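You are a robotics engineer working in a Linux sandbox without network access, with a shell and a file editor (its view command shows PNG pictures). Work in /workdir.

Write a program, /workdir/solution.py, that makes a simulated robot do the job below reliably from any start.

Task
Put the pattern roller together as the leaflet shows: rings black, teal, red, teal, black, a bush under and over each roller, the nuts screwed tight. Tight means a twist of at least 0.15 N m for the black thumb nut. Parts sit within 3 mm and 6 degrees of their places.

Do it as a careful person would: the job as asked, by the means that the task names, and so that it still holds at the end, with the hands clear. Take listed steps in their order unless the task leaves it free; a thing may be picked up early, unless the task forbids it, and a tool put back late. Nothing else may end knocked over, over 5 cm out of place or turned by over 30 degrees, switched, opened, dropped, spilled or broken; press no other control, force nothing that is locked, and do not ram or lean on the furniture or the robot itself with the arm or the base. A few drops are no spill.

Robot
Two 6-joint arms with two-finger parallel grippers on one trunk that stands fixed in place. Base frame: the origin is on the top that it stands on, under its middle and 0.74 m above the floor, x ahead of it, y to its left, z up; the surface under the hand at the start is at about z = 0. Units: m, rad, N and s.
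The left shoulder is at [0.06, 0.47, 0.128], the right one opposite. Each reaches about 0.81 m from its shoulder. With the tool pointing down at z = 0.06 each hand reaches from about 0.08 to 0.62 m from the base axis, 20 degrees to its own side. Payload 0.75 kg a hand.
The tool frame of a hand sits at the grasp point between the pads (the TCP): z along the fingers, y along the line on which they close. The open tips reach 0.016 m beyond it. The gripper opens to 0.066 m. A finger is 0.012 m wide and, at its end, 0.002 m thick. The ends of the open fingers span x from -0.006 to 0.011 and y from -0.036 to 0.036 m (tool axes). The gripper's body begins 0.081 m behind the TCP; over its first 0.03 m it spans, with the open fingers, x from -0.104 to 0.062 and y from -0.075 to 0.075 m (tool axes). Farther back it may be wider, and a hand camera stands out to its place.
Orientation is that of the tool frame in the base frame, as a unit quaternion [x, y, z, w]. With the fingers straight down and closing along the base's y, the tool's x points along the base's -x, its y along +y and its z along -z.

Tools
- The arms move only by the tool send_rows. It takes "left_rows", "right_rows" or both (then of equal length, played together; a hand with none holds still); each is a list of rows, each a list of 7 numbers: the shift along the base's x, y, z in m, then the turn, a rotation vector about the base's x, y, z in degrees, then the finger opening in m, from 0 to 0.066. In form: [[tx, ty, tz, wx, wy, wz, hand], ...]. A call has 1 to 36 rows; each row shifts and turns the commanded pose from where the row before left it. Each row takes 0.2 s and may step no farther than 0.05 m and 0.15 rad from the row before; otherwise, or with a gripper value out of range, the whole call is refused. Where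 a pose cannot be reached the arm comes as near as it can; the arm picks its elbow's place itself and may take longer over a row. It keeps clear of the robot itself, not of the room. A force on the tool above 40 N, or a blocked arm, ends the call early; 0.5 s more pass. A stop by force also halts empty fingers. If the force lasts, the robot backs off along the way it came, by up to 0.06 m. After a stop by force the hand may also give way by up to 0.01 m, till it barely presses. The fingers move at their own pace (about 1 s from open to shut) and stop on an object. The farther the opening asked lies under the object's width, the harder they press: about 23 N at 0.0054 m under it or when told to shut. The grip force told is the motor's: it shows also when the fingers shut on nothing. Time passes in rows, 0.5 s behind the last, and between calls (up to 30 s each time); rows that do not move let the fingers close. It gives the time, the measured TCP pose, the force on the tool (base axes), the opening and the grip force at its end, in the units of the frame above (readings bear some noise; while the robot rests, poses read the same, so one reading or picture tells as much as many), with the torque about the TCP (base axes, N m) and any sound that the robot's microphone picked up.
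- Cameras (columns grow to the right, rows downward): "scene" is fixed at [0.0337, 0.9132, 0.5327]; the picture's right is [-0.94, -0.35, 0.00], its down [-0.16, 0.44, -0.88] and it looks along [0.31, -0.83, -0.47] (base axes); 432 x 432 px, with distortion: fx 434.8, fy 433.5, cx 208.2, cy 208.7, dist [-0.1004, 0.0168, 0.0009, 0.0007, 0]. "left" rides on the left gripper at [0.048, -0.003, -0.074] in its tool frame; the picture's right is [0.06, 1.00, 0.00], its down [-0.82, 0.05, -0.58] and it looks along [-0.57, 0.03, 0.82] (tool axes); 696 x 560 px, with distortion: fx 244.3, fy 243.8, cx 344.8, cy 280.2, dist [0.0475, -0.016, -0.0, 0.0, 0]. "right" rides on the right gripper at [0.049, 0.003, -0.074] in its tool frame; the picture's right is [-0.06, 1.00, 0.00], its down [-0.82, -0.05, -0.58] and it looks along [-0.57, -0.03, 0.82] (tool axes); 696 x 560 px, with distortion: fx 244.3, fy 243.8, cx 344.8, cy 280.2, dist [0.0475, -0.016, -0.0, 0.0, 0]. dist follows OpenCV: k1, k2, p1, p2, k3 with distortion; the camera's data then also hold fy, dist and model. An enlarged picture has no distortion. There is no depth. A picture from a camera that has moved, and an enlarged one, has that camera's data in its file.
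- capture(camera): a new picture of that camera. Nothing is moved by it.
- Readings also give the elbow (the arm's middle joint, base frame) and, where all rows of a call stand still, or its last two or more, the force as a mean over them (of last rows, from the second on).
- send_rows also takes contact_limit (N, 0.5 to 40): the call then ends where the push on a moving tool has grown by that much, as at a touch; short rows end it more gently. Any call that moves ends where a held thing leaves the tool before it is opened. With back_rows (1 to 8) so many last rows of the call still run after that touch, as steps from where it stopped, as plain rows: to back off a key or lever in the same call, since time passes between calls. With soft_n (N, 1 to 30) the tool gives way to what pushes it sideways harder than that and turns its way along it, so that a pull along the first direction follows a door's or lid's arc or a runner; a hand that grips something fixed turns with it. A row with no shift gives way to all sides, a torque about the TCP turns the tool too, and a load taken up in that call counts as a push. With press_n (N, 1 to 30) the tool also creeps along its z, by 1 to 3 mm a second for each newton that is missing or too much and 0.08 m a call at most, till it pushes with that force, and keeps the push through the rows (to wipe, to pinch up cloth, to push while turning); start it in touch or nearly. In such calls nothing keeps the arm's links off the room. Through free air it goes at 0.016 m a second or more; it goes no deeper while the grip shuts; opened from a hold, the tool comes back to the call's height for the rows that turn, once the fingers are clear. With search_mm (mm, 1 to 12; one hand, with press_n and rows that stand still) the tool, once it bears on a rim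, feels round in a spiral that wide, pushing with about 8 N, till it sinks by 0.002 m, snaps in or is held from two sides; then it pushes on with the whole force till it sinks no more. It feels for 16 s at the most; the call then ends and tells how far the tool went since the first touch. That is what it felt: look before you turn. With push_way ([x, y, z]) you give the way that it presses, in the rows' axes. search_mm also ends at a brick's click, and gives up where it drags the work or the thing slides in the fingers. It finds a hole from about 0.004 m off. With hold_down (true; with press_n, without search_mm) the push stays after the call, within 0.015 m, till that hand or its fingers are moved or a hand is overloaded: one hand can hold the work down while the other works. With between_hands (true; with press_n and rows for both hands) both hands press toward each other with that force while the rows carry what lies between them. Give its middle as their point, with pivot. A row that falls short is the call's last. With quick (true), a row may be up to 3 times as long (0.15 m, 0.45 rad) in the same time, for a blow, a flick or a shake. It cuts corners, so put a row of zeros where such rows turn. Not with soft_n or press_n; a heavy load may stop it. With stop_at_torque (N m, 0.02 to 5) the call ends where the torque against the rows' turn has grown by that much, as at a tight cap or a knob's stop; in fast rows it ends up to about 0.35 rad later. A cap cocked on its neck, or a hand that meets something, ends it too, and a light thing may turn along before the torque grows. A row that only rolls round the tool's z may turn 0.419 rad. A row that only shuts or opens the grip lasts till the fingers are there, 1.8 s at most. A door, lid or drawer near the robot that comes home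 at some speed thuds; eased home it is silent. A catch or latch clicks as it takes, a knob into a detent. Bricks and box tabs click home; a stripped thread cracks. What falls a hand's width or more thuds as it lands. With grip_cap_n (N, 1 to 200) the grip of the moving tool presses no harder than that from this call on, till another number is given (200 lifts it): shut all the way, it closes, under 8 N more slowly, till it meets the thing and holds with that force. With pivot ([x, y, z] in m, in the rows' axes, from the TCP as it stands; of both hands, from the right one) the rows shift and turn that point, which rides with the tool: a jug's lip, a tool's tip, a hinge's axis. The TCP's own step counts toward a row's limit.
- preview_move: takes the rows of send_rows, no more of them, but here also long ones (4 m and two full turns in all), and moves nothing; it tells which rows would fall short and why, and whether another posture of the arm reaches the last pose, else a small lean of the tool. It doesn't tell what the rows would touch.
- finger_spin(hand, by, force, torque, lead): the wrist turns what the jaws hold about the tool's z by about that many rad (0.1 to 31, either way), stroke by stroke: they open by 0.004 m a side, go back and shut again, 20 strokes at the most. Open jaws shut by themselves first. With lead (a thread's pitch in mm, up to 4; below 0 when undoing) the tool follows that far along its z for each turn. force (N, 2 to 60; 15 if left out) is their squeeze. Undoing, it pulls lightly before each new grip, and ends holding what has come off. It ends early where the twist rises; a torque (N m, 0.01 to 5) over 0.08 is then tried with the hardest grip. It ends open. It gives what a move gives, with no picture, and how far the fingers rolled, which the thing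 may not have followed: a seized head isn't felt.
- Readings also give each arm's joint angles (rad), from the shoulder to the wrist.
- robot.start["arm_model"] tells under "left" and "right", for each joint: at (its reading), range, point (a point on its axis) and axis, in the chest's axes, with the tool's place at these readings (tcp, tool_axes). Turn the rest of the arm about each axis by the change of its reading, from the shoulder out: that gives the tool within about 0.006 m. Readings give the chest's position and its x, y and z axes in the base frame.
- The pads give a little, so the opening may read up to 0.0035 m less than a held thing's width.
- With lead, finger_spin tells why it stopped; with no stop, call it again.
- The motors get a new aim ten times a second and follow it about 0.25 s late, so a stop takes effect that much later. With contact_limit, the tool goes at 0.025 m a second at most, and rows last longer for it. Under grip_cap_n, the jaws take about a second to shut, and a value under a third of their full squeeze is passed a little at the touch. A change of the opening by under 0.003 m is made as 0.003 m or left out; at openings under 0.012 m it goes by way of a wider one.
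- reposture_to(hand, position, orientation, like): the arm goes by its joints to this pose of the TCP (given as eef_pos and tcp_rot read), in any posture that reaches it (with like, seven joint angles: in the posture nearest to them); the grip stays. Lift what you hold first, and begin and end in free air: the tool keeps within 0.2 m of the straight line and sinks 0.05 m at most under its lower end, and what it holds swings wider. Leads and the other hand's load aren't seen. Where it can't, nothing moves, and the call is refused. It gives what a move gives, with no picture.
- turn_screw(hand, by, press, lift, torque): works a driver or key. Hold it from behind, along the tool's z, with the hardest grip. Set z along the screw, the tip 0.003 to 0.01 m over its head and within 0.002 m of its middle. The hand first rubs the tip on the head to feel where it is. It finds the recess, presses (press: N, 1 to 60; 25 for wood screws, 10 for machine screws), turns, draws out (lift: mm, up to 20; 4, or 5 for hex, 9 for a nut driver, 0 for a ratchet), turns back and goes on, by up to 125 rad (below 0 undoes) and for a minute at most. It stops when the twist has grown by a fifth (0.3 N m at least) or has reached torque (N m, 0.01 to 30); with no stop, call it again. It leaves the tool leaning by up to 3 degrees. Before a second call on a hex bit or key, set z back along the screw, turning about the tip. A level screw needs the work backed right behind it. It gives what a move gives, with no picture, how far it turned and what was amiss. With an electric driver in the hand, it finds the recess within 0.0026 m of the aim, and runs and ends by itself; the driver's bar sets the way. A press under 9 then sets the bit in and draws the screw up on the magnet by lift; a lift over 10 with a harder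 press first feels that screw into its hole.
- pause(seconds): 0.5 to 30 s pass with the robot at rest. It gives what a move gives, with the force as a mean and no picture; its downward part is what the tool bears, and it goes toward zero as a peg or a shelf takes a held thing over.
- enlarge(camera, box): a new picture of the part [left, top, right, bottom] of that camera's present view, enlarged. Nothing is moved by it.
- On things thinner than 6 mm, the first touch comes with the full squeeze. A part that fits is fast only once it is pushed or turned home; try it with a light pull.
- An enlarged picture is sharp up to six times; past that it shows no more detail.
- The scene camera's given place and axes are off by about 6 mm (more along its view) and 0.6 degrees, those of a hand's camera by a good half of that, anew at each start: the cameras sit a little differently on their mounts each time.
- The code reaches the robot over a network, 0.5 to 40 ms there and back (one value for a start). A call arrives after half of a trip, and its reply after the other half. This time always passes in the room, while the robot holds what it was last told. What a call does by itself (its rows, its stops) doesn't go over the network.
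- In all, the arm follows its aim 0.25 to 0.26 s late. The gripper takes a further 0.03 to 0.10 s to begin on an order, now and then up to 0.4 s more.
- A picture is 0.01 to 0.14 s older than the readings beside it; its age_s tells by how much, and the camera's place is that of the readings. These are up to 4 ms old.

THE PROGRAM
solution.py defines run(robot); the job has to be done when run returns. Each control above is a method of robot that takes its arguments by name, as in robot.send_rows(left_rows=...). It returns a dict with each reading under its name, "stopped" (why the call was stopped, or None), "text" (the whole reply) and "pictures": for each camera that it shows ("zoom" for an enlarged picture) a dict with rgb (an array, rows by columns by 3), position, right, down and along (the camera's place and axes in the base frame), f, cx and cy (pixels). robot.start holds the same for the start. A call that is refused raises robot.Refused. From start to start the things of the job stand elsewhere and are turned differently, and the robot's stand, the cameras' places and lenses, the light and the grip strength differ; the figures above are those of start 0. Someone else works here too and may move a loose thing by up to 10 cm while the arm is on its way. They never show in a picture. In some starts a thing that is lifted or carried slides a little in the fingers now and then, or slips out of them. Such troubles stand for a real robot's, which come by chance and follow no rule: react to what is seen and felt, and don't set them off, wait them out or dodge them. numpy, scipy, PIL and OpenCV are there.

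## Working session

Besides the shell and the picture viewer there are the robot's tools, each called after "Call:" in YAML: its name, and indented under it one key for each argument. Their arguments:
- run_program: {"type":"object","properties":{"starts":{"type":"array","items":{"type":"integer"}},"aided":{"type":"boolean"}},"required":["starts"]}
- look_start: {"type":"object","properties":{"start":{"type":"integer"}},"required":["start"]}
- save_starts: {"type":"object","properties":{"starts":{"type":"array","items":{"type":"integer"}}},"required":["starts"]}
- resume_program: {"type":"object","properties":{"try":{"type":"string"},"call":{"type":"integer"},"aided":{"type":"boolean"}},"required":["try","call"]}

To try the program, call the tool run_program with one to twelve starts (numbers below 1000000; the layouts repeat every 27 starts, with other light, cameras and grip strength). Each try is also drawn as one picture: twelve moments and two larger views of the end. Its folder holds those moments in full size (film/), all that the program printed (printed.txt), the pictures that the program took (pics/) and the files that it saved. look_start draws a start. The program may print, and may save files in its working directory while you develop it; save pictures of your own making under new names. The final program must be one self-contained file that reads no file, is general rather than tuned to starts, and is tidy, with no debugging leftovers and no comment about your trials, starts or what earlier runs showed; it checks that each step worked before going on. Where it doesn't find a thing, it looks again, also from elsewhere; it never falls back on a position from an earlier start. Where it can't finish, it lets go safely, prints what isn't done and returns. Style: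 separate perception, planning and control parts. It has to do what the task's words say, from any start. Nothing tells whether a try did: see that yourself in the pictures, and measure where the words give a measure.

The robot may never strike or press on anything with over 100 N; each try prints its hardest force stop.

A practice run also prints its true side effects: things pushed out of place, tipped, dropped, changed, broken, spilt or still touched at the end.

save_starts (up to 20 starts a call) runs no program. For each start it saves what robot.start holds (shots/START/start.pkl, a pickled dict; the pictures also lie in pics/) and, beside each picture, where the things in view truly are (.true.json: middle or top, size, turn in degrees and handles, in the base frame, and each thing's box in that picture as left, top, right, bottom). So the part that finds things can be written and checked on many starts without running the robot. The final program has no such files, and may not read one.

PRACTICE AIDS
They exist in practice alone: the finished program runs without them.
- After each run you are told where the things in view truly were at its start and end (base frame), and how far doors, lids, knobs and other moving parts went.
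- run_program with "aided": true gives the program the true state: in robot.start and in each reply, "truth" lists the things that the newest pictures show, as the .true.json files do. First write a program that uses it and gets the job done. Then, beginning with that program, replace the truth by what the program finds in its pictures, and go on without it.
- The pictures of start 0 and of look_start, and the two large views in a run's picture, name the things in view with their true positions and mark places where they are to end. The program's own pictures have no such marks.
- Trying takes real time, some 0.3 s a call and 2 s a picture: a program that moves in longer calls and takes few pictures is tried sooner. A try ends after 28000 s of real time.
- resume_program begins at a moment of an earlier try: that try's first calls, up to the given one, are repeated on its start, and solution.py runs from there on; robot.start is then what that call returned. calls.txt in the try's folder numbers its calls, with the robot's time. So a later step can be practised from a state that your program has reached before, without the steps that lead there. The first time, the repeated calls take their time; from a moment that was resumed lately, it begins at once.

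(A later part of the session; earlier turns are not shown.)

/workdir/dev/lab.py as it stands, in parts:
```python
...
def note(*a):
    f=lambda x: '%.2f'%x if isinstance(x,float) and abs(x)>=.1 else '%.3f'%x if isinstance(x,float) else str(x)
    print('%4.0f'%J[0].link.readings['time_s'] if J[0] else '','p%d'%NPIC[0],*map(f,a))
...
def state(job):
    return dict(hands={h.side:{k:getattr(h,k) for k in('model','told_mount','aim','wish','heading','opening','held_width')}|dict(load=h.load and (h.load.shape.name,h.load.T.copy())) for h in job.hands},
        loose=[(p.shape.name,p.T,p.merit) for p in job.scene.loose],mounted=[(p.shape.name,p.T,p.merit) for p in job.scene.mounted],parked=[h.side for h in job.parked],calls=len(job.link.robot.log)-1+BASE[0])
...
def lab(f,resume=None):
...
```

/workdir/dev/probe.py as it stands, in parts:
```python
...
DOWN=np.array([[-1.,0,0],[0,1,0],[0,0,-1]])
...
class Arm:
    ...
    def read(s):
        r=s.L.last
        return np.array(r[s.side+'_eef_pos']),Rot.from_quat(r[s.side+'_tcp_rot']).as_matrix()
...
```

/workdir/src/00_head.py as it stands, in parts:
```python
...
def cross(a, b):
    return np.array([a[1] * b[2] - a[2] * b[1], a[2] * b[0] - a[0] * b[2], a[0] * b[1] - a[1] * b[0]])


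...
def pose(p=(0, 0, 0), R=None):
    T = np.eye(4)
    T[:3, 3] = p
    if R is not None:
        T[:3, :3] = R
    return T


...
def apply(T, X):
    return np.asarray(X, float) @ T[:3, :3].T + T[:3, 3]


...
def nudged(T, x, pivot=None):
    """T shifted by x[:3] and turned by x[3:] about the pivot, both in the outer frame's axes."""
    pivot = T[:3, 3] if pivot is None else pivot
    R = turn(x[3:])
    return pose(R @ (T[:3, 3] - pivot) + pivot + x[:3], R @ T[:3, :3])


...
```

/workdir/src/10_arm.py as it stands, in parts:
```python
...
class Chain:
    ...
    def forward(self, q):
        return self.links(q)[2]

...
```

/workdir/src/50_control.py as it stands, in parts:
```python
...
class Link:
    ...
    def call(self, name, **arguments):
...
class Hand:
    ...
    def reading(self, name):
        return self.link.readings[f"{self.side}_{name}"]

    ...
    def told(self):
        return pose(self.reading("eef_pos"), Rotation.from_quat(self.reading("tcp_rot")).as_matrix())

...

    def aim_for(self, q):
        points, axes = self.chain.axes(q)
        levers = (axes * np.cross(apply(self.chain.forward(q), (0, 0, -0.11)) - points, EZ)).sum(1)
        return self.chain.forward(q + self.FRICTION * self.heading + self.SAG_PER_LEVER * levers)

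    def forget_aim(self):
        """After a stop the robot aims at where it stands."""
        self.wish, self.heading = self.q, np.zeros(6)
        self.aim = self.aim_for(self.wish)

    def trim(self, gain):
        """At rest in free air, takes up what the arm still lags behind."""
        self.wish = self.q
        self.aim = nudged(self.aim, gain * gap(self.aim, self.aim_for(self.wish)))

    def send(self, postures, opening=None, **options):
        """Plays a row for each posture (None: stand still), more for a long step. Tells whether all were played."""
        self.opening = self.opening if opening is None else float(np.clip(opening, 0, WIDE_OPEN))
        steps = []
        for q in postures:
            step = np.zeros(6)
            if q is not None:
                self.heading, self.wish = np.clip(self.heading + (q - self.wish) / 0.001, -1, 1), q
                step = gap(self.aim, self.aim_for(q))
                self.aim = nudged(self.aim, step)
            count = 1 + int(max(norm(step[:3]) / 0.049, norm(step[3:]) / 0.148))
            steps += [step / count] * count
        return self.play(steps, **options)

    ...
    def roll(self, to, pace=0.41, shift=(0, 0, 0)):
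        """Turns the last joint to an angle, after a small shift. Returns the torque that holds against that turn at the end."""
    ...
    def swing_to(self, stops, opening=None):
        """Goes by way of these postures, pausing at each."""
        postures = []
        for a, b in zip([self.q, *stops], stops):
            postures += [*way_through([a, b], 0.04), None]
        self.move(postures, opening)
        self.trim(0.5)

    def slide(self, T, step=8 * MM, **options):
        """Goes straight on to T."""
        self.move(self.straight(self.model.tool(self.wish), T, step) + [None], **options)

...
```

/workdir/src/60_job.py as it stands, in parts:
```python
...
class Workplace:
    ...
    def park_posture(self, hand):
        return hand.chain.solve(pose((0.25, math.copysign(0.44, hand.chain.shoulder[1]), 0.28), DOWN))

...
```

```bash
cd /workdir && python - <<'E'
s=open('src/50_control.py').read()
a=s.index('    def aim_for'); b=s.index('    def send(')
s=s[:a]+'''    def aim_for(self, q):
        points, axes = self.chain.axes(q)
        levers = (axes * np.cross(apply(self.chain.forward(q), (0, 0, -0.11)) - points, EZ)).sum(1)
        return nudged(self.chain.forward(q + self.FRICTION * self.heading + self.SAG_PER_LEVER * levers), self.bias)

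    def forget_aim(self):
        """After a stop the robot aims at about where it stands."""
        self.wish, self.heading, self.bias = self.q, np.zeros(6), np.zeros(6)
        self.aim, self.aim_known = self.aim_for(self.wish), False

    def fix_aim(self):
        """In free air, tells the robot its aim outright."""
        if not self.aim_known:
            self.link.call("reposture_to", hand=self.side, position=self.aim[:3, 3].tolist(), like=list(self.reading("joint angles")),
                           orientation=Rotation.from_matrix(self.aim[:3, :3]).as_quat().tolist())
            self.aim_known = True

    def trim(self, gain):
        """At rest in free air, takes up what the arm still lags behind."""
        self.wish = self.q
        self.bias = self.bias + gain * gap(self.aim_for(self.wish), self.aim)

'''+s[b:]
open('src/50_control.py','w').write(s)
s=open('dev/lab.py').read()
s=s.replace("'aim','wish',","'aim','bias','aim_known','wish',")
open('dev/lab.py','w').write(s)
E
cat > solution.py <<'E'
import sys; sys.path.insert(0,'/workdir/dev')
from lab import *
def test(h,tag):
    h.swing_to([np.array([(1.0 if h.side=='right' else -1.0),.62,.7,0.03,1.8,-2.7])]); h.trim(1); h.slide(h.tool); p0=h.told[:3,3]; q0=h.q; s=''
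    for to in (-1.4,0,1.4,2.8,0,-2.8,0,2.8,-2.8):
        h.roll(to); s+='\n   %.1f %s %s'%(to,(h.told[:3,3]-p0)*1e3,(h.q-q0)[:5]*1e3)
    note(h.side,tag,'bias',h.bias*1e3,s); h.swing_to([job_.park_posture(h)])
def main(job):
    global job_; job_=job
    for h in job.hands[::-1]:
        note('start aim',h.aim[:3,3]*1e3,gap(pose(R=DOWN),h.aim)[3:]*1e3,'told',h.told[:3,3]*1e3,gap(pose(R=DOWN),h.told)[3:]*1e3)
        if h.side=='right': h.aim[:3,:3]=DOWN
        h.swing_to([job.park_posture(h)]); test(h,'before')
        t=h.told; h.fix_aim(); note('fixed',gap(t,h.told)*1e3,'to aim',gap(h.aim,h.told)*1e3, job.link.readings['text'][-150:].split('\n')[-1]); test(h,'after')
run=lab(main)
E
```

```text
(no output)
```

Call:
run_program:
  starts: [2]

```text
start 2: the program ran to its end; ended at 152 s after 55 calls; force stops 0; side effects: none; picture: runs/026_start2/film.png
truly, at the start (base frame, m): white bush middle [0.448, -0.064, 0.019], turned -67.0 degrees; white bush middle [0.436, 0.283, 0.019], turned 14.0 degrees; white bush middle [0.488, 0.43, 0.019], turned -170.0 degrees; white bush middle [0.438, 0.326, 0.019], turned -4.0 degrees; foam feed roller middle [0.469, -0.128, 0.062], turned -15.0 degrees; black stripe ring middle [0.283, 0.448, 0.018], turned -113.0 degrees; teal dot ring middle [0.227, 0.186, 0.023], turned 163.0 degrees; red leaf ring middle [0.341, 0.338, 0.032], turned -113.0 degrees; teal dot ring middle [0.176, 0.328, 0.019], turned -152.0 degrees; black stripe ring middle [0.38, 0.177, 0.021], turned 161.0 degrees; roller handle middle [0.265, -0.277, 0.07], turned -90.0 degrees; blue side plate middle [0.455, 0.04, 0.029], turned -90.0 degrees; black thumb nut middle [0.452, -0.396, 0.024], turned 47.0 degrees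; black thumb nut middle [0.318, -0.176, 0.024], turned 2.0 degrees; black thumb nut middle [0.209, -0.29, 0.024], turned -119.0 degrees; roller cage middle [0.33, 0.04, 0.094], turned -90.0 degrees
truly, at the end (base frame, m): white bush middle [0.448, -0.064, 0.019], turned -67.0 degrees; white bush middle [0.436, 0.283, 0.019], turned 14.0 degrees; white bush middle [0.488, 0.43, 0.019], turned -170.0 degrees; white bush middle [0.438, 0.326, 0.019], turned -4.0 degrees; foam feed roller middle [0.469, -0.128, 0.062], turned -15.0 degrees; black stripe ring middle [0.283, 0.448, 0.018], turned -113.0 degrees; teal dot ring middle [0.227, 0.186, 0.023], turned 163.0 degrees; red leaf ring middle [0.341, 0.338, 0.032], turned -113.0 degrees; teal dot ring middle [0.176, 0.328, 0.019], turned -152.0 degrees; black stripe ring middle [0.38, 0.177, 0.021], turned 161.0 degrees; roller handle middle [0.265, -0.277, 0.07], turned -90.0 degrees; blue side plate middle [0.455, 0.04, 0.029], turned -90.0 degrees; black thumb nut middle [0.452, -0.396, 0.024], turned 47.0 degrees; black thumb nut middle [0.318, -0.176, 0.024], turned 2.0 degrees; black thumb nut middle [0.209, -0.29, 0.024], turned -119.0 degrees; cork block middle [0.35, -0.49, 0.014], turned 0.0 degrees
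```

```bash
cd /workdir && cat runs/026_start2/out.txt
```

```text
   0 p0 start aim [ 269.5 -101.9  303.5] [-4.6  3.1  8. ] told [270.6 -99.9 296.3] [-20.  12.   8.]
  30 p0 right before bias [  3.6  -0.6   2.9   3.1  -5.1 -11.7] 
   -1.4 [1.5 2.3 1.2] [  1.3  17.  -34.4  -3.4  14.8]
   0.0 [-0.8  1.5  2.2] [  3.4  16.8 -37.5  -1.4  26. ]
   1.4 [-0.1  2.4 -1.8] [  3.4  16.2 -22.6  -1.9  10.9]
   2.8 [-0.1  2.   0. ] [  3.2  18.  -32.   -2.4  19.1]
   0.0 [-0.3  2.6  0.6] [  2.8  16.5 -31.4   1.1  16.1]
   -2.8 [ 3.7  1.6 -1.5] [ -4.   23.9 -37.4  -0.8  16.5]
   0.0 [ 2.6  0.9 -0.4] [ -2.4  18.8 -32.1  -2.3  17.1]
   2.8 [ 2.7  2.1 -2. ] [ -1.5  19.3 -27.4  -1.8   9. ]
   -2.8 [ 3.2  1.7 -1.7] [ -3.6  20.3 -30.3   0.7  11.6]
  42 p0 fixed [ 0.4 -0.4 -0.1  2.  -0.  -4. ] to aim [ 0.1  1.6 -2.   1.7 11.  13.9] chest axes: [[1.0, 0.0, 0.0], [0.0, 1.0, 0.0], [0.0, 0.0, 1.0]]
  73 p0 right after bias [ 1.3 -0.   1.4  8.6 -8.6 -4.7] 
   -1.4 [ 0.6  1.3 -3.9] [ -0.2   0.9  11.9   1.5 -14. ]
   0.0 [ 0.6  1.2 -3.4] [  1.4   1.3   9.4  -3.  -11.9]
   1.4 [-0.1  1.1 -1.6] [ 1.6  1.3  3.2 -0.8 -5.8]
   2.8 [ 0.2  1.4 -2.2] [ 1.5  1.6  4.8 -1.  -8.7]
   0.0 [ 0.1  1.4 -4.2] [ 1.7  3.5  8.3 -1.2 -9.8]
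   -2.8 [ 1.2  0.4 -2.9] [-1.8  3.8  3.3  0.6 -5.4]
   0.0 [ 1.3  0.4 -3.8] [ -1.7  -0.4  13.8  -0.2 -13.8]
   2.8 [ 0.9  0.8 -4.1] [ -0.7   2.4   9.8   0.3 -10.8]
   -2.8 [ 0.8  0.1 -3.3] [-0.8  1.4  8.8 -1.1 -7.3]
  84 p0 start aim [262.7 122.1 305.9] [ 3.3 -0.6 -6. ] told [263.  119.9 299.3] [20. 10. -6.]
 114 p0 left before bias [ -1.1  -0.    1.4 -11.8   0.3   4.2] 
   -1.4 [-0.1 -1.1 -0.9] [ -0.8  -3.7   9.7  -1.6 -11.9]
   0.0 [-1.1 -0.4 -0.6] [-0.1 -1.7  5.  -5.7 -2.5]
   1.4 [-0.7 -1.2  0.5] [  0.3   8.  -16.1  -7.2  10.1]
   2.8 [ 0.4 -1.7  0.7] [ -0.8  11.3 -22.5  -0.8  10.3]
   0.0 [-1.1 -2.2  0. ] [ -1.2   7.8 -14.   -7.5   5.7]
   -2.8 [ 0.1 -1.  -5.7] [-0.8 10.2  1.5 -0.3 -1.3]
   0.0 [-1.6 -2.9 -0.3] [ -2.6   6.3 -10.3  -8.2   1.2]
   2.8 [ 0.1 -2.5 -0.9] [ -1.5  10.1 -14.9  -2.5   2.6]
   -2.8 [-0.6 -1.9 -6.9] [-3.1  8.2  9.1  0.3 -8.8]
 120 p0 fixed [ 0.2  0.1 -0.1  0.   0.   0. ] to aim [-0.  -0.7 -2.4 -1.3  6.8  5.8] chest axes: [[1.0, 0.0, 0.0], [0.0, 1.0, 0.0], [0.0, 0.0, 1.0]]
 146 p0 left after bias [  1.3   0.7   0.9 -10.2  -2.    4.8] 
   -1.4 [ 0.5 -0.6 -3.1] [ 0.1  3.2  5.   0.1 -5.7]
   0.0 [ 0.1  0.3 -1.6] [-0.3  1.   3.8  2.  -0.9]
   1.4 [ 0.7 -0.4 -4.7] [  0.3   1.4  13.8   1.1 -11.6]
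   2.8 [ 0.1 -0.2 -3.1] [-0.7  2.7  5.8  1.6 -3.5]
   0.0 [-0.1 -0.2 -4.2] [-0.7  0.5 13.5  0.8 -8.7]
   -2.8 [-0.3  0.1 -4. ] [-1.4  2.4  9.5  2.6 -3.6]
   0.0 [ 0.1 -0.7 -3.8] [ -1.   -0.7  14.4   1.2 -12.4]
   2.8 [-0.2 -0.3 -4.5] [-0.8  1.8 12.2  0.3 -7.5]
   -2.8 [-0.2 -0.8 -5.1] [ -0.2   1.   15.7  -2.6 -12.2]
 152 p0 end cpu 1
```

```bash
cd /workdir; ls; wc -l src/*; cat solution.py; cat dev/lab.py
```

```text
dev
pics
runs
shots
solution.py
src
start0
   181 src/00_head.py
   155 src/10_arm.py
   244 src/20_fit.py
   216 src/25_shapes.py
    84 src/30_sight.py
   216 src/35_parts.py
   215 src/40_plan.py
   172 src/45_grasp.py
   194 src/50_control.py
   405 src/60_job.py
  2082 total
import sys; sys.path.insert(0,'/workdir/dev')
from lab import *
def test(h,tag):
    h.swing_to([np.array([(1.0 if h.side=='right' else -1.0),.62,.7,0.03,1.8,-2.7])]); h.trim(1); h.slide(h.tool); p0=h.told[:3,3]; q0=h.q; s=''
    for to in (-1.4,0,1.4,2.8,0,-2.8,0,2.8,-2.8):
        h.roll(to); s+='\n   %.1f %s %s'%(to,(h.told[:3,3]-p0)*1e3,(h.q-q0)[:5]*1e3)
    note(h.side,tag,'bias',h.bias*1e3,s); h.swing_to([job_.park_posture(h)])
def main(job):
    global job_; job_=job
    for h in job.hands[::-1]:
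        note('start aim',h.aim[:3,3]*1e3,gap(pose(R=DOWN),h.aim)[3:]*1e3,'told',h.told[:3,3]*1e3,gap(pose(R=DOWN),h.told)[3:]*1e3)
        if h.side=='right': h.aim[:3,:3]=DOWN
        h.swing_to([job.park_posture(h)]); test(h,'before')
        t=h.told; h.fix_aim(); note('fixed',gap(t,h.told)*1e3,'to aim',gap(h.aim,h.told)*1e3, job.link.readings['text'][-150:].split('\n')[-1]); test(h,'after')
run=lab(main)
import sys,glob,time,pickle,json
for _f in sorted(glob.glob('/workdir/src/[0-6]*.py')): exec(compile(open(_f).read(),_f,'exec'))
from probe import Log
from PIL import Image
np.set_printoptions(precision=1,suppress=True,linewidth=170)
J=[None]; NPIC=[0]
def note(*a):
    f=lambda x: '%.2f'%x if isinstance(x,float) and abs(x)>=.1 else '%.3f'%x if isinstance(x,float) else str(x)
    print('%4.0f'%J[0].link.readings['time_s'] if J[0] else '','p%d'%NPIC[0],*map(f,a))
def draw(v,shape,T,img=None,screens=(),reach=3):
    img=(255*(v.rgb/255)**.7).astype(np.uint8) if img is None else img
    s=Sighting(v,shape,T,reach,screens)
    if len(s.points):
        m,w=s.match(T,2.0)
        for u,ww in zip(s.uv,w): cv2.circle(img,tuple(np.round(u*16).astype(int)),16,(0,255,0) if ww>0.3 else (255,0,255),-1,cv2.LINE_AA,4)
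    return img
N=[0]
def show(tag,v,*things):
    img=None
    for sh,T in things: img=draw(v,sh,T,img)
    N[0]+=1; Image.fromarray(v.rgb if img is None else img).save(f'v{N[0]:03d}_{tag}.jpg',quality=92)
FITS={}; VIEWS={}
_vo=Hand.view_of
def _view_of(s,pic):
    v=_vo(s,pic); v.pic=pic; v.n=NPIC[0]; return v
Hand.view_of=_view_of
_look=Hand.look
def _lk(s,*a,**k):
    NPIC[0]+=1; v=_look(s,*a,**k)
    VIEWS[v.n]=dict(side=s.side,q=v.q,T=v.T,mount=s.model.mount,opening=v.opening,doubt=s.model.doubt(v.q),load=s.load and (s.load.shape.name,s.load.T.copy())); return v
Hand.look=_lk
_fs=fit_shape
def fit_shape(views,shape,T,prior,reaches,screens=(),expected=None,pivot=None):
    f=_fs(views,shape,T,prior,reaches,screens,expected,pivot)
    v=views[0]
    if J[0] and hasattr(v,'n') and not isinstance(shape,Fingers) and reaches and reaches[-1]<=3:
        key=(getattr(shape,'name',type(shape).__name__),)+tuple(np.round(T[:3,3]/.04).astype(int)); d=FITS.setdefault(v.n,{})
        if key not in d or d[key][0]<f.score: d[key]=(f.score,f.count,inverse(v.T)@f.T,inverse(v.T)@T)
    return f
SHAPES={s.name:s for s in KIT}; SHAPES.update(Bench=Bench(),Cage=Cage())
def state(job):
    return dict(hands={h.side:{k:getattr(h,k) for k in('model','told_mount','aim','bias','aim_known','wish','heading','opening','held_width')}|dict(load=h.load and (h.load.shape.name,h.load.T.copy())) for h in job.hands},
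        loose=[(p.shape.name,p.T,p.merit) for p in job.scene.loose],mounted=[(p.shape.name,p.T,p.merit) for p in job.scene.mounted],parked=[h.side for h in job.parked],calls=len(job.link.robot.log)-1+BASE[0])
BASE=[0]
def restore(job,st):
    for h in job.hands:
        for k,v in st['hands'][h.side].items(): setattr(h,k,v)
        h.load=h.load and Part(SHAPES[h.load[0]],h.load[1])
    job.scene.loose=[Part(SHAPES[n],T,m) for n,T,m in st['loose']]; job.scene.mounted=[Part(SHAPES[n],T,m) for n,T,m in st['mounted']]
    job.parked={h for h in job.hands if h.side in st['parked']}; BASE[0]=st['calls']
_ds=Job.do_step
def _do_step(s,*step):
    k=[i for i,x in enumerate(STEPS) if x==step][0]; st=state(s); pickle.dump(st,open(f'state{k}.pkl','wb')); note('step',k,'call',st['calls'],'cpu %.0f'%time.process_time())
    return _ds(s,*step)
Job.do_step=_do_step
def mapped(job):
    for sh in KIT: print('  ',sh.name,' '.join('(%.0f,%.0f,%.0f t%.0f m%.2f)'%(*p.place*1e3,tilt_of(sh,p.T)/DEG,p.merit) for p in job.scene.loose if p.shape is sh))
def lab(f,resume=None):
    def run(robot):
        sys.stdout=open('out.txt','w',buffering=1); L=Log(robot)
        if resume:
            d=glob.glob(f'/workdir/runs/{resume[0]}')[0]; first=pickle.load(open(d+'/first.pkl','rb')); L.start={**first,**{k:v for k,v in robot.start.items() if k!='pictures'}}
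            L.start['pictures']=first['pictures']
        else: first=robot.start
        pickle.dump(first,open('first.pkl','wb'))
        job=J[0]=Job(L)
        if resume: restore(job,pickle.load(open(d+f'/state{resume[1]}.pkl','rb')))
        try: f(job)
        except Exception:
            import traceback; traceback.print_exc(file=sys.stdout)
        finally:
            note('end','cpu %.0f'%time.process_time()); L.save(); pickle.dump((VIEWS,FITS),open('views.pkl','wb')); pickle.dump(state(job),open('state_end.pkl','wb')); sys.stdout.close(); sys.stdout=sys.__stdout__
    return run
```

```bash
cd /workdir; cat src/00_head.py src/10_arm.py src/50_control.py
```

```text
"""Assembles the pattern roller: bushes, rings, foam roller, handle, side plate and thumb nuts."""
import os

os.environ.setdefault("OPENBLAS_NUM_THREADS", "1")

import copy
import functools
import itertools
import math
from collections import namedtuple

import cv2
import numpy as np
from scipy.spatial.transform import Rotation

cv2.setNumThreads(1)

MM = 0.001
DEG = math.pi / 180
EX, EY, EZ = np.eye(3)


class Trouble(Exception):
    """A step did not work out."""


# ======================================================================================
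# Geometry
# ======================================================================================

def unit(v):
    v = np.asarray(v, float)
    return v / np.maximum(np.linalg.norm(v, axis=-1, keepdims=True), 1e-12)


def norm(v):
    return float(np.linalg.norm(v))


def cross(a, b):
    return np.array([a[1] * b[2] - a[2] * b[1], a[2] * b[0] - a[0] * b[2], a[0] * b[1] - a[1] * b[0]])


def skew(v):
    return np.array([[0, -v[2], v[1]], [v[2], 0, -v[0]], [-v[1], v[0], 0]])


def turn(v):
    """Rotation matrix of a rotation vector."""
    return cv2.Rodrigues(np.asarray(v, float))[0]


def turn_vector(R):
    """Rotation vector of a rotation matrix."""
    v = np.array([R[2, 1] - R[1, 2], R[0, 2] - R[2, 0], R[1, 0] - R[0, 1]]) / 2
    sine, cosine = norm(v), (np.trace(R) - 1) / 2
    if cosine < -0.99:
        return Rotation.from_matrix(R).as_rotvec()
    return v if sine < 1e-9 else v * math.atan2(sine, cosine) / sine


def angle(a, b):
    return math.atan2(norm(cross(a, b)), float(np.dot(a, b)))


def swing(a, b):
    """Shortest rotation that takes direction a to direction b."""
    axis = cross(a, b)
    if norm(axis) < 1e-9:
        axis = cross(a, EX if abs(unit(a)[0]) < 0.9 else EY)
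    return turn(unit(axis) * angle(a, b))


def pose(p=(0, 0, 0), R=None):
    T = np.eye(4)
    T[:3, 3] = p
    if R is not None:
        T[:3, :3] = R
    return T


def inverse(T):
    return pose(-T[:3, :3].T @ T[:3, 3], T[:3, :3].T)


def apply(T, X):
    return np.asarray(X, float) @ T[:3, :3].T + T[:3, 3]


def shifted(T, d):
    return pose(T[:3, 3] + d, T[:3, :3])


def nudged(T, x, pivot=None):
    """T shifted by x[:3] and turned by x[3:] about the pivot, both in the outer frame's axes."""
    pivot = T[:3, 3] if pivot is None else pivot
    R = turn(x[3:])
    return pose(R @ (T[:3, 3] - pivot) + pivot + x[:3], R @ T[:3, :3])


def gap(A, B):
    """Shift and turn that take pose A to pose B."""
    return np.r_[B[:3, 3] - A[:3, 3], turn_vector(B[:3, :3] @ A[:3, :3].T)]


def spread(shift, rotation):
    """Information matrix of a pose known to within these deviations."""
    return np.diag(1 / np.r_[np.broadcast_to(shift, 3), np.broadcast_to(rotation, 3)] ** 2)


class Cylinder:
    """Solid cylinder along z."""

    def __init__(self, radius, z0, z1, x=0.0, y=0.0):
        self.radius, self.half = radius, (z1 - z0) / 2
        self.centre, self.reach = np.array([x, y, (z0 + z1) / 2]), math.hypot(radius, self.half)

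    def distance(self, X):
        d = X - self.centre
        a, b = np.hypot(d[..., 0], d[..., 1]) - self.radius, np.abs(d[..., 2]) - self.half
        return np.hypot(np.maximum(a, 0), np.maximum(b, 0)) + np.minimum(np.maximum(a, b), 0)

    def blocks(self, eye, X, grow):
        """Which of the sight lines from the eye to the points X pass through it."""
        o, d = eye - self.centre, X - eye
        a = d[:, 0] ** 2 + d[:, 1] ** 2 + 1e-15
        b = (d[:, 0] * o[0] + d[:, 1] * o[1]) / a
        disc = b * b - (o[0] ** 2 + o[1] ** 2 - (self.radius + grow) ** 2) / a
        root = np.sqrt(np.maximum(disc, 0))
        dz = np.where(np.abs(d[:, 2]) < 1e-12, 1e-12, d[:, 2])
        t0, t1 = (-self.half - grow - o[2]) / dz, (self.half + grow - o[2]) / dz
        enter, leave = np.maximum(-b - root, np.minimum(t0, t1)), np.minimum(-b + root, np.maximum(t0, t1))
        return (disc > 0) & (np.maximum(enter, 0) < np.minimum(leave, 1))

    def surface(self, step):
        a = np.linspace(0, 2 * math.pi, max(6, int(2 * math.pi * self.radius / step)), endpoint=False)
        rim = np.c_[np.cos(a), np.sin(a), 0 * a] * self.radius
        levels = np.linspace(-self.half, self.half, 2 + int(2 * self.half / step))
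        return np.vstack([rim + z * EZ for z in levels] + [EZ * self.half, -EZ * self.half]) + self.centre


class Box:
    def __init__(self, low, high):
        self.centre, self.half = np.add(high, low) / 2, np.subtract(high, low) / 2
        self.reach = norm(self.half)

    def distance(self, X):
        d = np.abs(X - self.centre) - self.half
        return np.linalg.norm(np.maximum(d, 0), axis=-1) + np.minimum(d.max(-1), 0)

    def blocks(self, eye, X, grow):
        o, d = eye - self.centre, X - eye
        d = np.where(np.abs(d) < 1e-12, 1e-12, d)
        t0, t1 = (-self.half - grow - o) / d, (self.half + grow - o) / d
        return np.maximum(np.minimum(t0, t1).max(1), 0) < np.minimum(np.maximum(t0, t1).min(1), 1)

    def surface(self, step):
        axes = [np.linspace(-h, h, 2 + int(2 * h / step)) for h in self.half]
        X = np.stack(np.meshgrid(*axes), -1).reshape(-1, 3)
        return X[(np.abs(X) > self.half - 1e-9).any(1)] + self.centre


class Placed:
    """A solid with a pose of its own."""

    def __init__(self, solid, T):
        self.solid, self.T, self.back = solid, T, inverse(T)
        self.centre, self.reach = apply(T, solid.centre), solid.reach

    def distance(self, X):
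        return self.solid.distance(apply(self.back, X))

    def blocks(self, eye, X, grow):
        return self.solid.blocks(apply(self.back, eye), apply(self.back, X), grow)

    def surface(self, step):
        return apply(self.T, self.solid.surface(step))


def rod_between(a, b, radius):
    return Placed(Cylinder(radius, -radius, norm(b - a) + radius), pose(a, swing(EZ, b - a)))


# ======================================================================================
# Arm model
# ======================================================================================

MOVING_JOINTS = [0, 1, 3, 4, 5, 6]


def about_z(a):
    c, s = math.cos(a), math.sin(a)
    return np.array([[c, -s, 0], [s, c, 0], [0, 0, 1]])


def about_y(a):
    c, s = math.cos(a), math.sin(a)
    return np.array([[c, 0, s], [0, 1, 0], [-s, 0, c]])


def wrap(a):
    return (a + math.pi) % (2 * math.pi) - math.pi


class Chain:
    """Ideal kinematics of one arm. Joint angles count right-handed about z, y, y, z, y, z."""

    def __init__(self, model, chest):
        points = np.array(model["point"])[MOVING_JOINTS] + chest
        hand = math.copysign(1, model["axis"][0][2])
        self.signs = np.array([hand, 1, 1, hand, 1, hand])
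        self.limits = np.sort(np.array(model["range"])[MOVING_JOINTS] * self.signs[:, None], axis=1)
        at = np.array(model["at"])[MOVING_JOINTS] * self.signs
        self.shoulder = points[1]
        upper = about_z(at[0]).T @ (points[2] - points[1])
        self.upper, self.lean = norm(upper), math.atan2(upper[0], upper[2]) - at[1]
        self.fore = norm(points[4] - points[2])
        self.tool = norm(np.array(model["tcp"]) + chest - points[4])

    def links(self, q):
        """The elbow, the wrist and the tool's pose."""
        base = about_z(q[0])
        elbow = self.shoulder + base @ about_y(q[1] + self.lean)[:, 2] * self.upper
        fore = base @ about_y(q[1] + q[2])
        wrist = elbow + fore[:, 2] * self.fore
        R = fore @ about_z(q[3]) @ about_y(q[4]) @ about_z(q[5])
        return elbow, wrist, pose(wrist + R[:, 2] * self.tool, R)

    def forward(self, q):
        return self.links(q)[2]

    def solve(self, T, near=None):
        """Joint angles for a tool pose, elbow up and wrist unflipped; None if it is out of reach."""
        w = T[:3, 3] - T[:3, 2] * self.tool - self.shoulder
        d = norm(w)
        if not abs(self.upper - self.fore) + 0.05 < d < self.upper + self.fore:
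            return None
        waist, aim = math.atan2(w[1], w[0]), math.atan2(math.hypot(w[0], w[1]), w[2])
        upper = aim - math.acos((self.upper ** 2 + d * d - self.fore ** 2) / (2 * self.upper * d))
        fore = aim + math.acos((self.fore ** 2 + d * d - self.upper ** 2) / (2 * self.fore * d))
        W = (about_z(waist) @ about_y(fore)).T @ T[:3, :3]
        q = np.array([waist, upper - self.lean, fore - upper + self.lean, math.atan2(W[1, 2], W[0, 2]),
                      math.acos(max(-1.0, min(1.0, W[2, 2]))), math.atan2(W[2, 1], -W[2, 0])])
        return q if near is None else near + wrap(q - near)

    def margin(self, q):
        """How far the joints are from their nearest end."""
        return float(min((q - self.limits[:, 0]).min(), (self.limits[:, 1] - q).min()))

    def axes(self, q):
        """A point on each joint's axis, and the axes."""
        elbow, wrist, T = self.links(q)
        base = about_z(q[0])
        fore = base @ about_y(q[1] + q[2])
        points = np.array([self.shoulder, self.shoulder, elbow, wrist, wrist, wrist])
        return points, np.array([EZ, base[:, 1], base[:, 1], fore[:, 2], fore @ about_z(q[3])[:, 1], T[:3, 2]])


class Kinematics:
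    """Where the tool truly is for given joint readings. It learns from measured camera poses."""

    DOUBT = np.r_[0.01, 0.03, 0.04, 0.05, 0.05, 0.09, 30 * MM, 30 * MM, 6 * MM, 0.012, 0.012, 0.1,
                  [1.5 * MM] * 3, [0.007] * 3]
    UNMODELLED = np.linalg.inv(spread(0.9 * MM, 0.003))
    LEAST_BEND, LEAST_PITCH, LEAST_MARGIN = 0.16, 0.3, 0.04

    def __init__(self, chain, mount):
        self.chain, self.mount = chain, mount
        self.restart(pose())

    def restart(self, stand):
        """Forgets what was learnt. stand is the robot's base in the world."""
        self.stand, self.samples = stand, []
        self.covariance = np.diag(self.DOUBT ** 2)
        self.set_errors(np.zeros(18))

    def set_errors(self, errors):
        self.errors, self.offset = errors, errors[:6]
        self.base = nudged(self.stand, errors[6:12], apply(self.stand, self.chain.shoulder))
        self.tip = nudged(pose(), errors[12:])
        self.from_base, self.from_tip = inverse(self.base), inverse(self.tip)

    def tool(self, q):
        return self.base @ self.chain.forward(q + self.offset) @ self.tip

    def camera(self, q):
        return self.tool(q) @ self.mount

    def links(self, q):
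        """The shoulder, the elbow, the wrist and the tool's pose."""
        elbow, wrist, T = self.chain.links(q + self.offset)
        return (*apply(self.base, [self.chain.shoulder, elbow, wrist]), self.base @ T @ self.tip)

    def solve(self, T, slack=0.0):
        """Joint readings that put the tool at T; None where the arm can't work there."""
        q = self.chain.solve(self.from_base @ T @ self.from_tip)
        if q is None:
            return None
        q = wrap(q - self.offset)
        return q if self.ease(q) > -slack else None

    def ease(self, q):
        """How far a posture is from the joints' ends, a stretched elbow and a straight wrist."""
        bend = q[2] + min(self.offset[2], 0) - self.chain.lean
        return min(self.chain.margin(q) - self.LEAST_MARGIN, bend - self.LEAST_BEND, q[4] - self.LEAST_PITCH)

    def slopes(self, q):
        """How the camera's pose changes with each error."""
        points, axes = self.chain.axes(q + self.offset)
        points, axes, T = apply(self.base, points), axes @ self.base[:3, :3].T, self.tool(q)
        eye, R = apply(T, self.mount[:3, 3]), T[:3, :3]
        J = np.zeros((6, 18))
        J[:3, :6], J[3:, :6] = np.cross(axes, eye - points).T, axes.T
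        J[:, 6:12] = np.eye(6)
        J[:3, 9:12] = -skew(eye - points[0])
        J[:3, 12:15], J[:3, 15:], J[3:, 15:] = R, -skew(eye - T[:3, 3]) @ R, R
        return J

    def doubt(self, q):
        """Covariance of the camera's pose."""
        J = self.slopes(q)
        return J @ self.covariance @ J.T + self.UNMODELLED

    def learn(self, q, camera, information):
        weight = np.linalg.inv(np.linalg.inv(information + spread(0.05, 0.3)) + self.UNMODELLED)
        self.samples.append((q, camera, weight))
        for _ in range(3 if len(self.samples) < 8 else 1):
            H = np.diag(self.DOUBT ** -2.0)
            pull = -H @ self.errors
            for at, seen, W in self.samples:
                J, miss = self.slopes(at), gap(self.camera(at), seen)
                if len(self.samples) > 5:
                    W = W / (1 + miss @ W @ miss / 25)
                H, pull = H + J.T @ W @ J, pull + J.T @ W @ miss
            self.covariance = np.linalg.inv(H)
            self.set_errors(self.errors + self.covariance @ pull)


# ======================================================================================
# Control: one arm with its gripper and camera
# ======================================================================================

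class Link:
    """The robot, with its newest readings."""

    def __init__(self, robot):
        self.robot, self.readings = robot, dict(robot.start)

    def call(self, name, **arguments):
        try:
            reply = getattr(self.robot, name)(**arguments)
        except self.robot.Refused as refusal:
            raise Trouble(f"{name} was refused: {refusal}")
        self.readings.update({key: value for key, value in reply.items() if key != "pictures"})
        return reply


class Hand:
    """The joints are soft, so their aims have to lead them by what friction and weight take."""

    FRICTION = np.array([0.005, 0.010, 0.009, 0.003, 0.003, 0.0065])
    SAG_PER_LEVER = np.array([0, 0.035, 0.010, 0.05, 0.02, 0])
    RUN_UP = np.array([0.010, 0.012, 0.016, 0.02, 0.025, 0.03])

    def __init__(self, link, side):
        self.link, self.side = link, side
        start = link.robot.start
        self.chain = Chain(start["arm_model"][side], np.array(start["chest position"]))
        self.told_mount = inverse(self.told) @ View(start["pictures"][side]).told
        self.model = Kinematics(self.chain, self.told_mount)
        self.first_view = self.view_of(start["pictures"][side])
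        self.lens = copy.copy(self.first_view)
        self.opening, self.load, self.held_width = WIDE_OPEN, None, 0.0
        self.forget_aim()

    def reading(self, name):
        return self.link.readings[f"{self.side}_{name}"]

    @property
    def told(self):
        return pose(self.reading("eef_pos"), Rotation.from_quat(self.reading("tcp_rot")).as_matrix())

    @property
    def width(self):
        return self.reading("width")

    def joints_at(self, told):
        read = np.array(self.reading("joint angles"))[MOVING_JOINTS] * self.chain.signs
        q = self.chain.solve(told, read)
        return q if q is not None and np.abs(q - read).max() < 0.15 else read

    @property
    def q(self):
        return self.joints_at(self.told)

    @property
    def tool(self):
        return self.model.tool(self.q)

    def aim_for(self, q):
        points, axes = self.chain.axes(q)
        levers = (axes * np.cross(apply(self.chain.forward(q), (0, 0, -0.11)) - points, EZ)).sum(1)
        return nudged(self.chain.forward(q + self.FRICTION * self.heading + self.SAG_PER_LEVER * levers), self.bias)

    def forget_aim(self):
        """After a stop the robot aims at about where it stands."""
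        self.wish, self.heading, self.bias = self.q, np.zeros(6), np.zeros(6)
        self.aim, self.aim_known = self.aim_for(self.wish), False

    def fix_aim(self):
        """In free air, tells the robot its aim outright."""
        if not self.aim_known:
            self.link.call("reposture_to", hand=self.side, position=self.aim[:3, 3].tolist(), like=list(self.reading("joint angles")),
                           orientation=Rotation.from_matrix(self.aim[:3, :3]).as_quat().tolist())
            self.aim_known = True

    def trim(self, gain):
        """At rest in free air, takes up what the arm still lags behind."""
        self.wish = self.q
        self.bias = self.bias + gain * gap(self.aim_for(self.wish), self.aim)

    def send(self, postures, opening=None, **options):
        """Plays a row for each posture (None: stand still), more for a long step. Tells whether all were played."""
        self.opening = self.opening if opening is None else float(np.clip(opening, 0, WIDE_OPEN))
        steps = []
        for q in postures:
            step = np.zeros(6)
            if q is not None:
                self.heading, self.wish = np.clip(self.heading + (q - self.wish) / 0.001, -1, 1), q
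                step = gap(self.aim, self.aim_for(q))
                self.aim = nudged(self.aim, step)
            count = 1 + int(max(norm(step[:3]) / 0.049, norm(step[3:]) / 0.148))
            steps += [step / count] * count
        return self.play(steps, **options)

    def play(self, steps, **options):
        for first in range(0, len(steps), 36):
            rows = [[*map(float, step[:3]), *map(float, step[3:] / DEG), self.opening] for step in steps[first:first + 36]]
            reply = self.link.call("send_rows", **{f"{self.side}_rows": rows}, **options)
            if reply["stopped"] or any("out of reach" in key for key in reply):
                self.forget_aim()
                return False
        return True

    def roll(self, to, pace=0.41, shift=(0, 0, 0)):
        """Turns the last joint to an angle, after a small shift. Returns the torque that holds against that turn at the end."""
        by = to - self.wish[5]
        count = 1 + int(abs(by) / pace)
        step = np.r_[self.model.base[:3, :3].T @ shift, by * self.aim[:3, 2]]
        self.aim, self.wish = nudged(self.aim, step), np.r_[self.wish[:5], to]
        if not self.play([step * (1, 1, 1, 0, 0, 0)] + [step * (0, 0, 0, 1, 1, 1) / count] * count):
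            raise Trouble(f"the {self.side} wrist was held up: {self.link.readings['stopped'] or 'out of reach'}")
        return -math.copysign(1, by) * float(self.told[:3, 2] @ self.reading("torque"))

    def move(self, postures, opening=None, **options):
        if not self.send(postures, opening, **options):
            raise Trouble(f"the {self.side} arm was held up: {self.link.readings['stopped'] or 'out of reach'}")

    def grip(self, opening, **options):
        self.send([None], opening, **options)
        return self.width

    def posture(self, T):
        q = self.model.solve(T, slack=0.035)
        if q is None:
            raise Trouble(f"the {self.side} hand can't reach there")
        return q

    def straight(self, start, end, step):
        """Postures along a straight way between two tool poses."""
        way = gap(start, end)
        count = 1 + int(max(norm(way[:3]), 0.3 * norm(way[3:])) / step)
        return [self.posture(nudged(start, way * (i + 1) / count)) for i in range(count)]

    def swing_to(self, stops, opening=None):
        """Goes by way of these postures, pausing at each."""
        postures = []
        for a, b in zip([self.q, *stops], stops):
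            postures += [*way_through([a, b], 0.04), None]
        self.move(postures, opening)
        self.trim(0.5)

    def slide(self, T, step=8 * MM, **options):
        """Goes straight on to T."""
        self.move(self.straight(self.model.tool(self.wish), T, step) + [None], **options)

    def rub(self, T, reach, bearings):
        """Strokes to and fro through T, level, along each of these bearings."""
        strokes = [shifted(T, share * reach * about_z(bearing)[:, 0]) for bearing in bearings for share in (1, 1, 0.3, -0.3, -1, -1, 0)]
        self.move([self.posture(there) for there in strokes] + [None])

    def settle(self, T, tolerance, way=-EZ, point=(0, 0, 0), tries=7):
        """Comes to rest at T along the way given, so that friction holds every joint back alike each time.
        Returns how far off the tool's point has stayed, across that way."""
        q = self.posture(T)
        change = self.posture(shifted(T, 4 * MM * way)) - q
        signs = np.where(np.abs(change) > 3e-4, np.sign(change), np.sign(q - self.q + 1e-9))
        for attempt in range(tries):
            self.move([q - signs * self.RUN_UP * share for share in (1, 1, 0.5, 0)] + [None])
            miss = apply(self.tool, point) - apply(T, point)
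            across = norm(miss - (miss @ way) * way)
            if across < tolerance * (1 + 0.15 * attempt) and abs(miss @ way) < 2 * MM + tolerance:
                break
            self.trim(1.0 if attempt == 0 else 0.6)
        self.wish = q
        return across

    def look(self, points=None, finest=0.15 * MM):
        """A picture: the whole one, or one enlarged to show these points with pixels no finer than that."""
        zoom = 1.0
        if points is not None:
            self.lens.T = self.model.camera(self.q)
            uv, pixel = np.clip(self.lens.project(points), 0, self.lens.size), self.lens.pixel_size(points.mean(0))
            zoom = min(pixel / finest, *(self.lens.size / (np.ptp(uv, axis=0) + 24 * MM / pixel)))
        if zoom < 1.2:
            picture = self.link.call("capture", camera=self.side)["pictures"][self.side]
        else:
            half = self.lens.size / zoom / 2
            middle = np.clip((uv.min(0) + uv.max(0)) / 2, half, self.lens.size - half)
            box = [int(v) for v in (*(middle - half), *(middle + half))]
            picture = self.link.call("enlarge", camera=self.side, box=box)["pictures"]["zoom"]
        return self.view_of(picture)

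    def view_of(self, picture):
        view = View(picture)
        view.hand, view.opening = self, self.width
        view.q = self.joints_at(view.told @ inverse(self.told_mount))
        view.T = self.model.camera(view.q)
        Fingers(view.opening).mask(view, self.model.tool(view.q))
        return view
```

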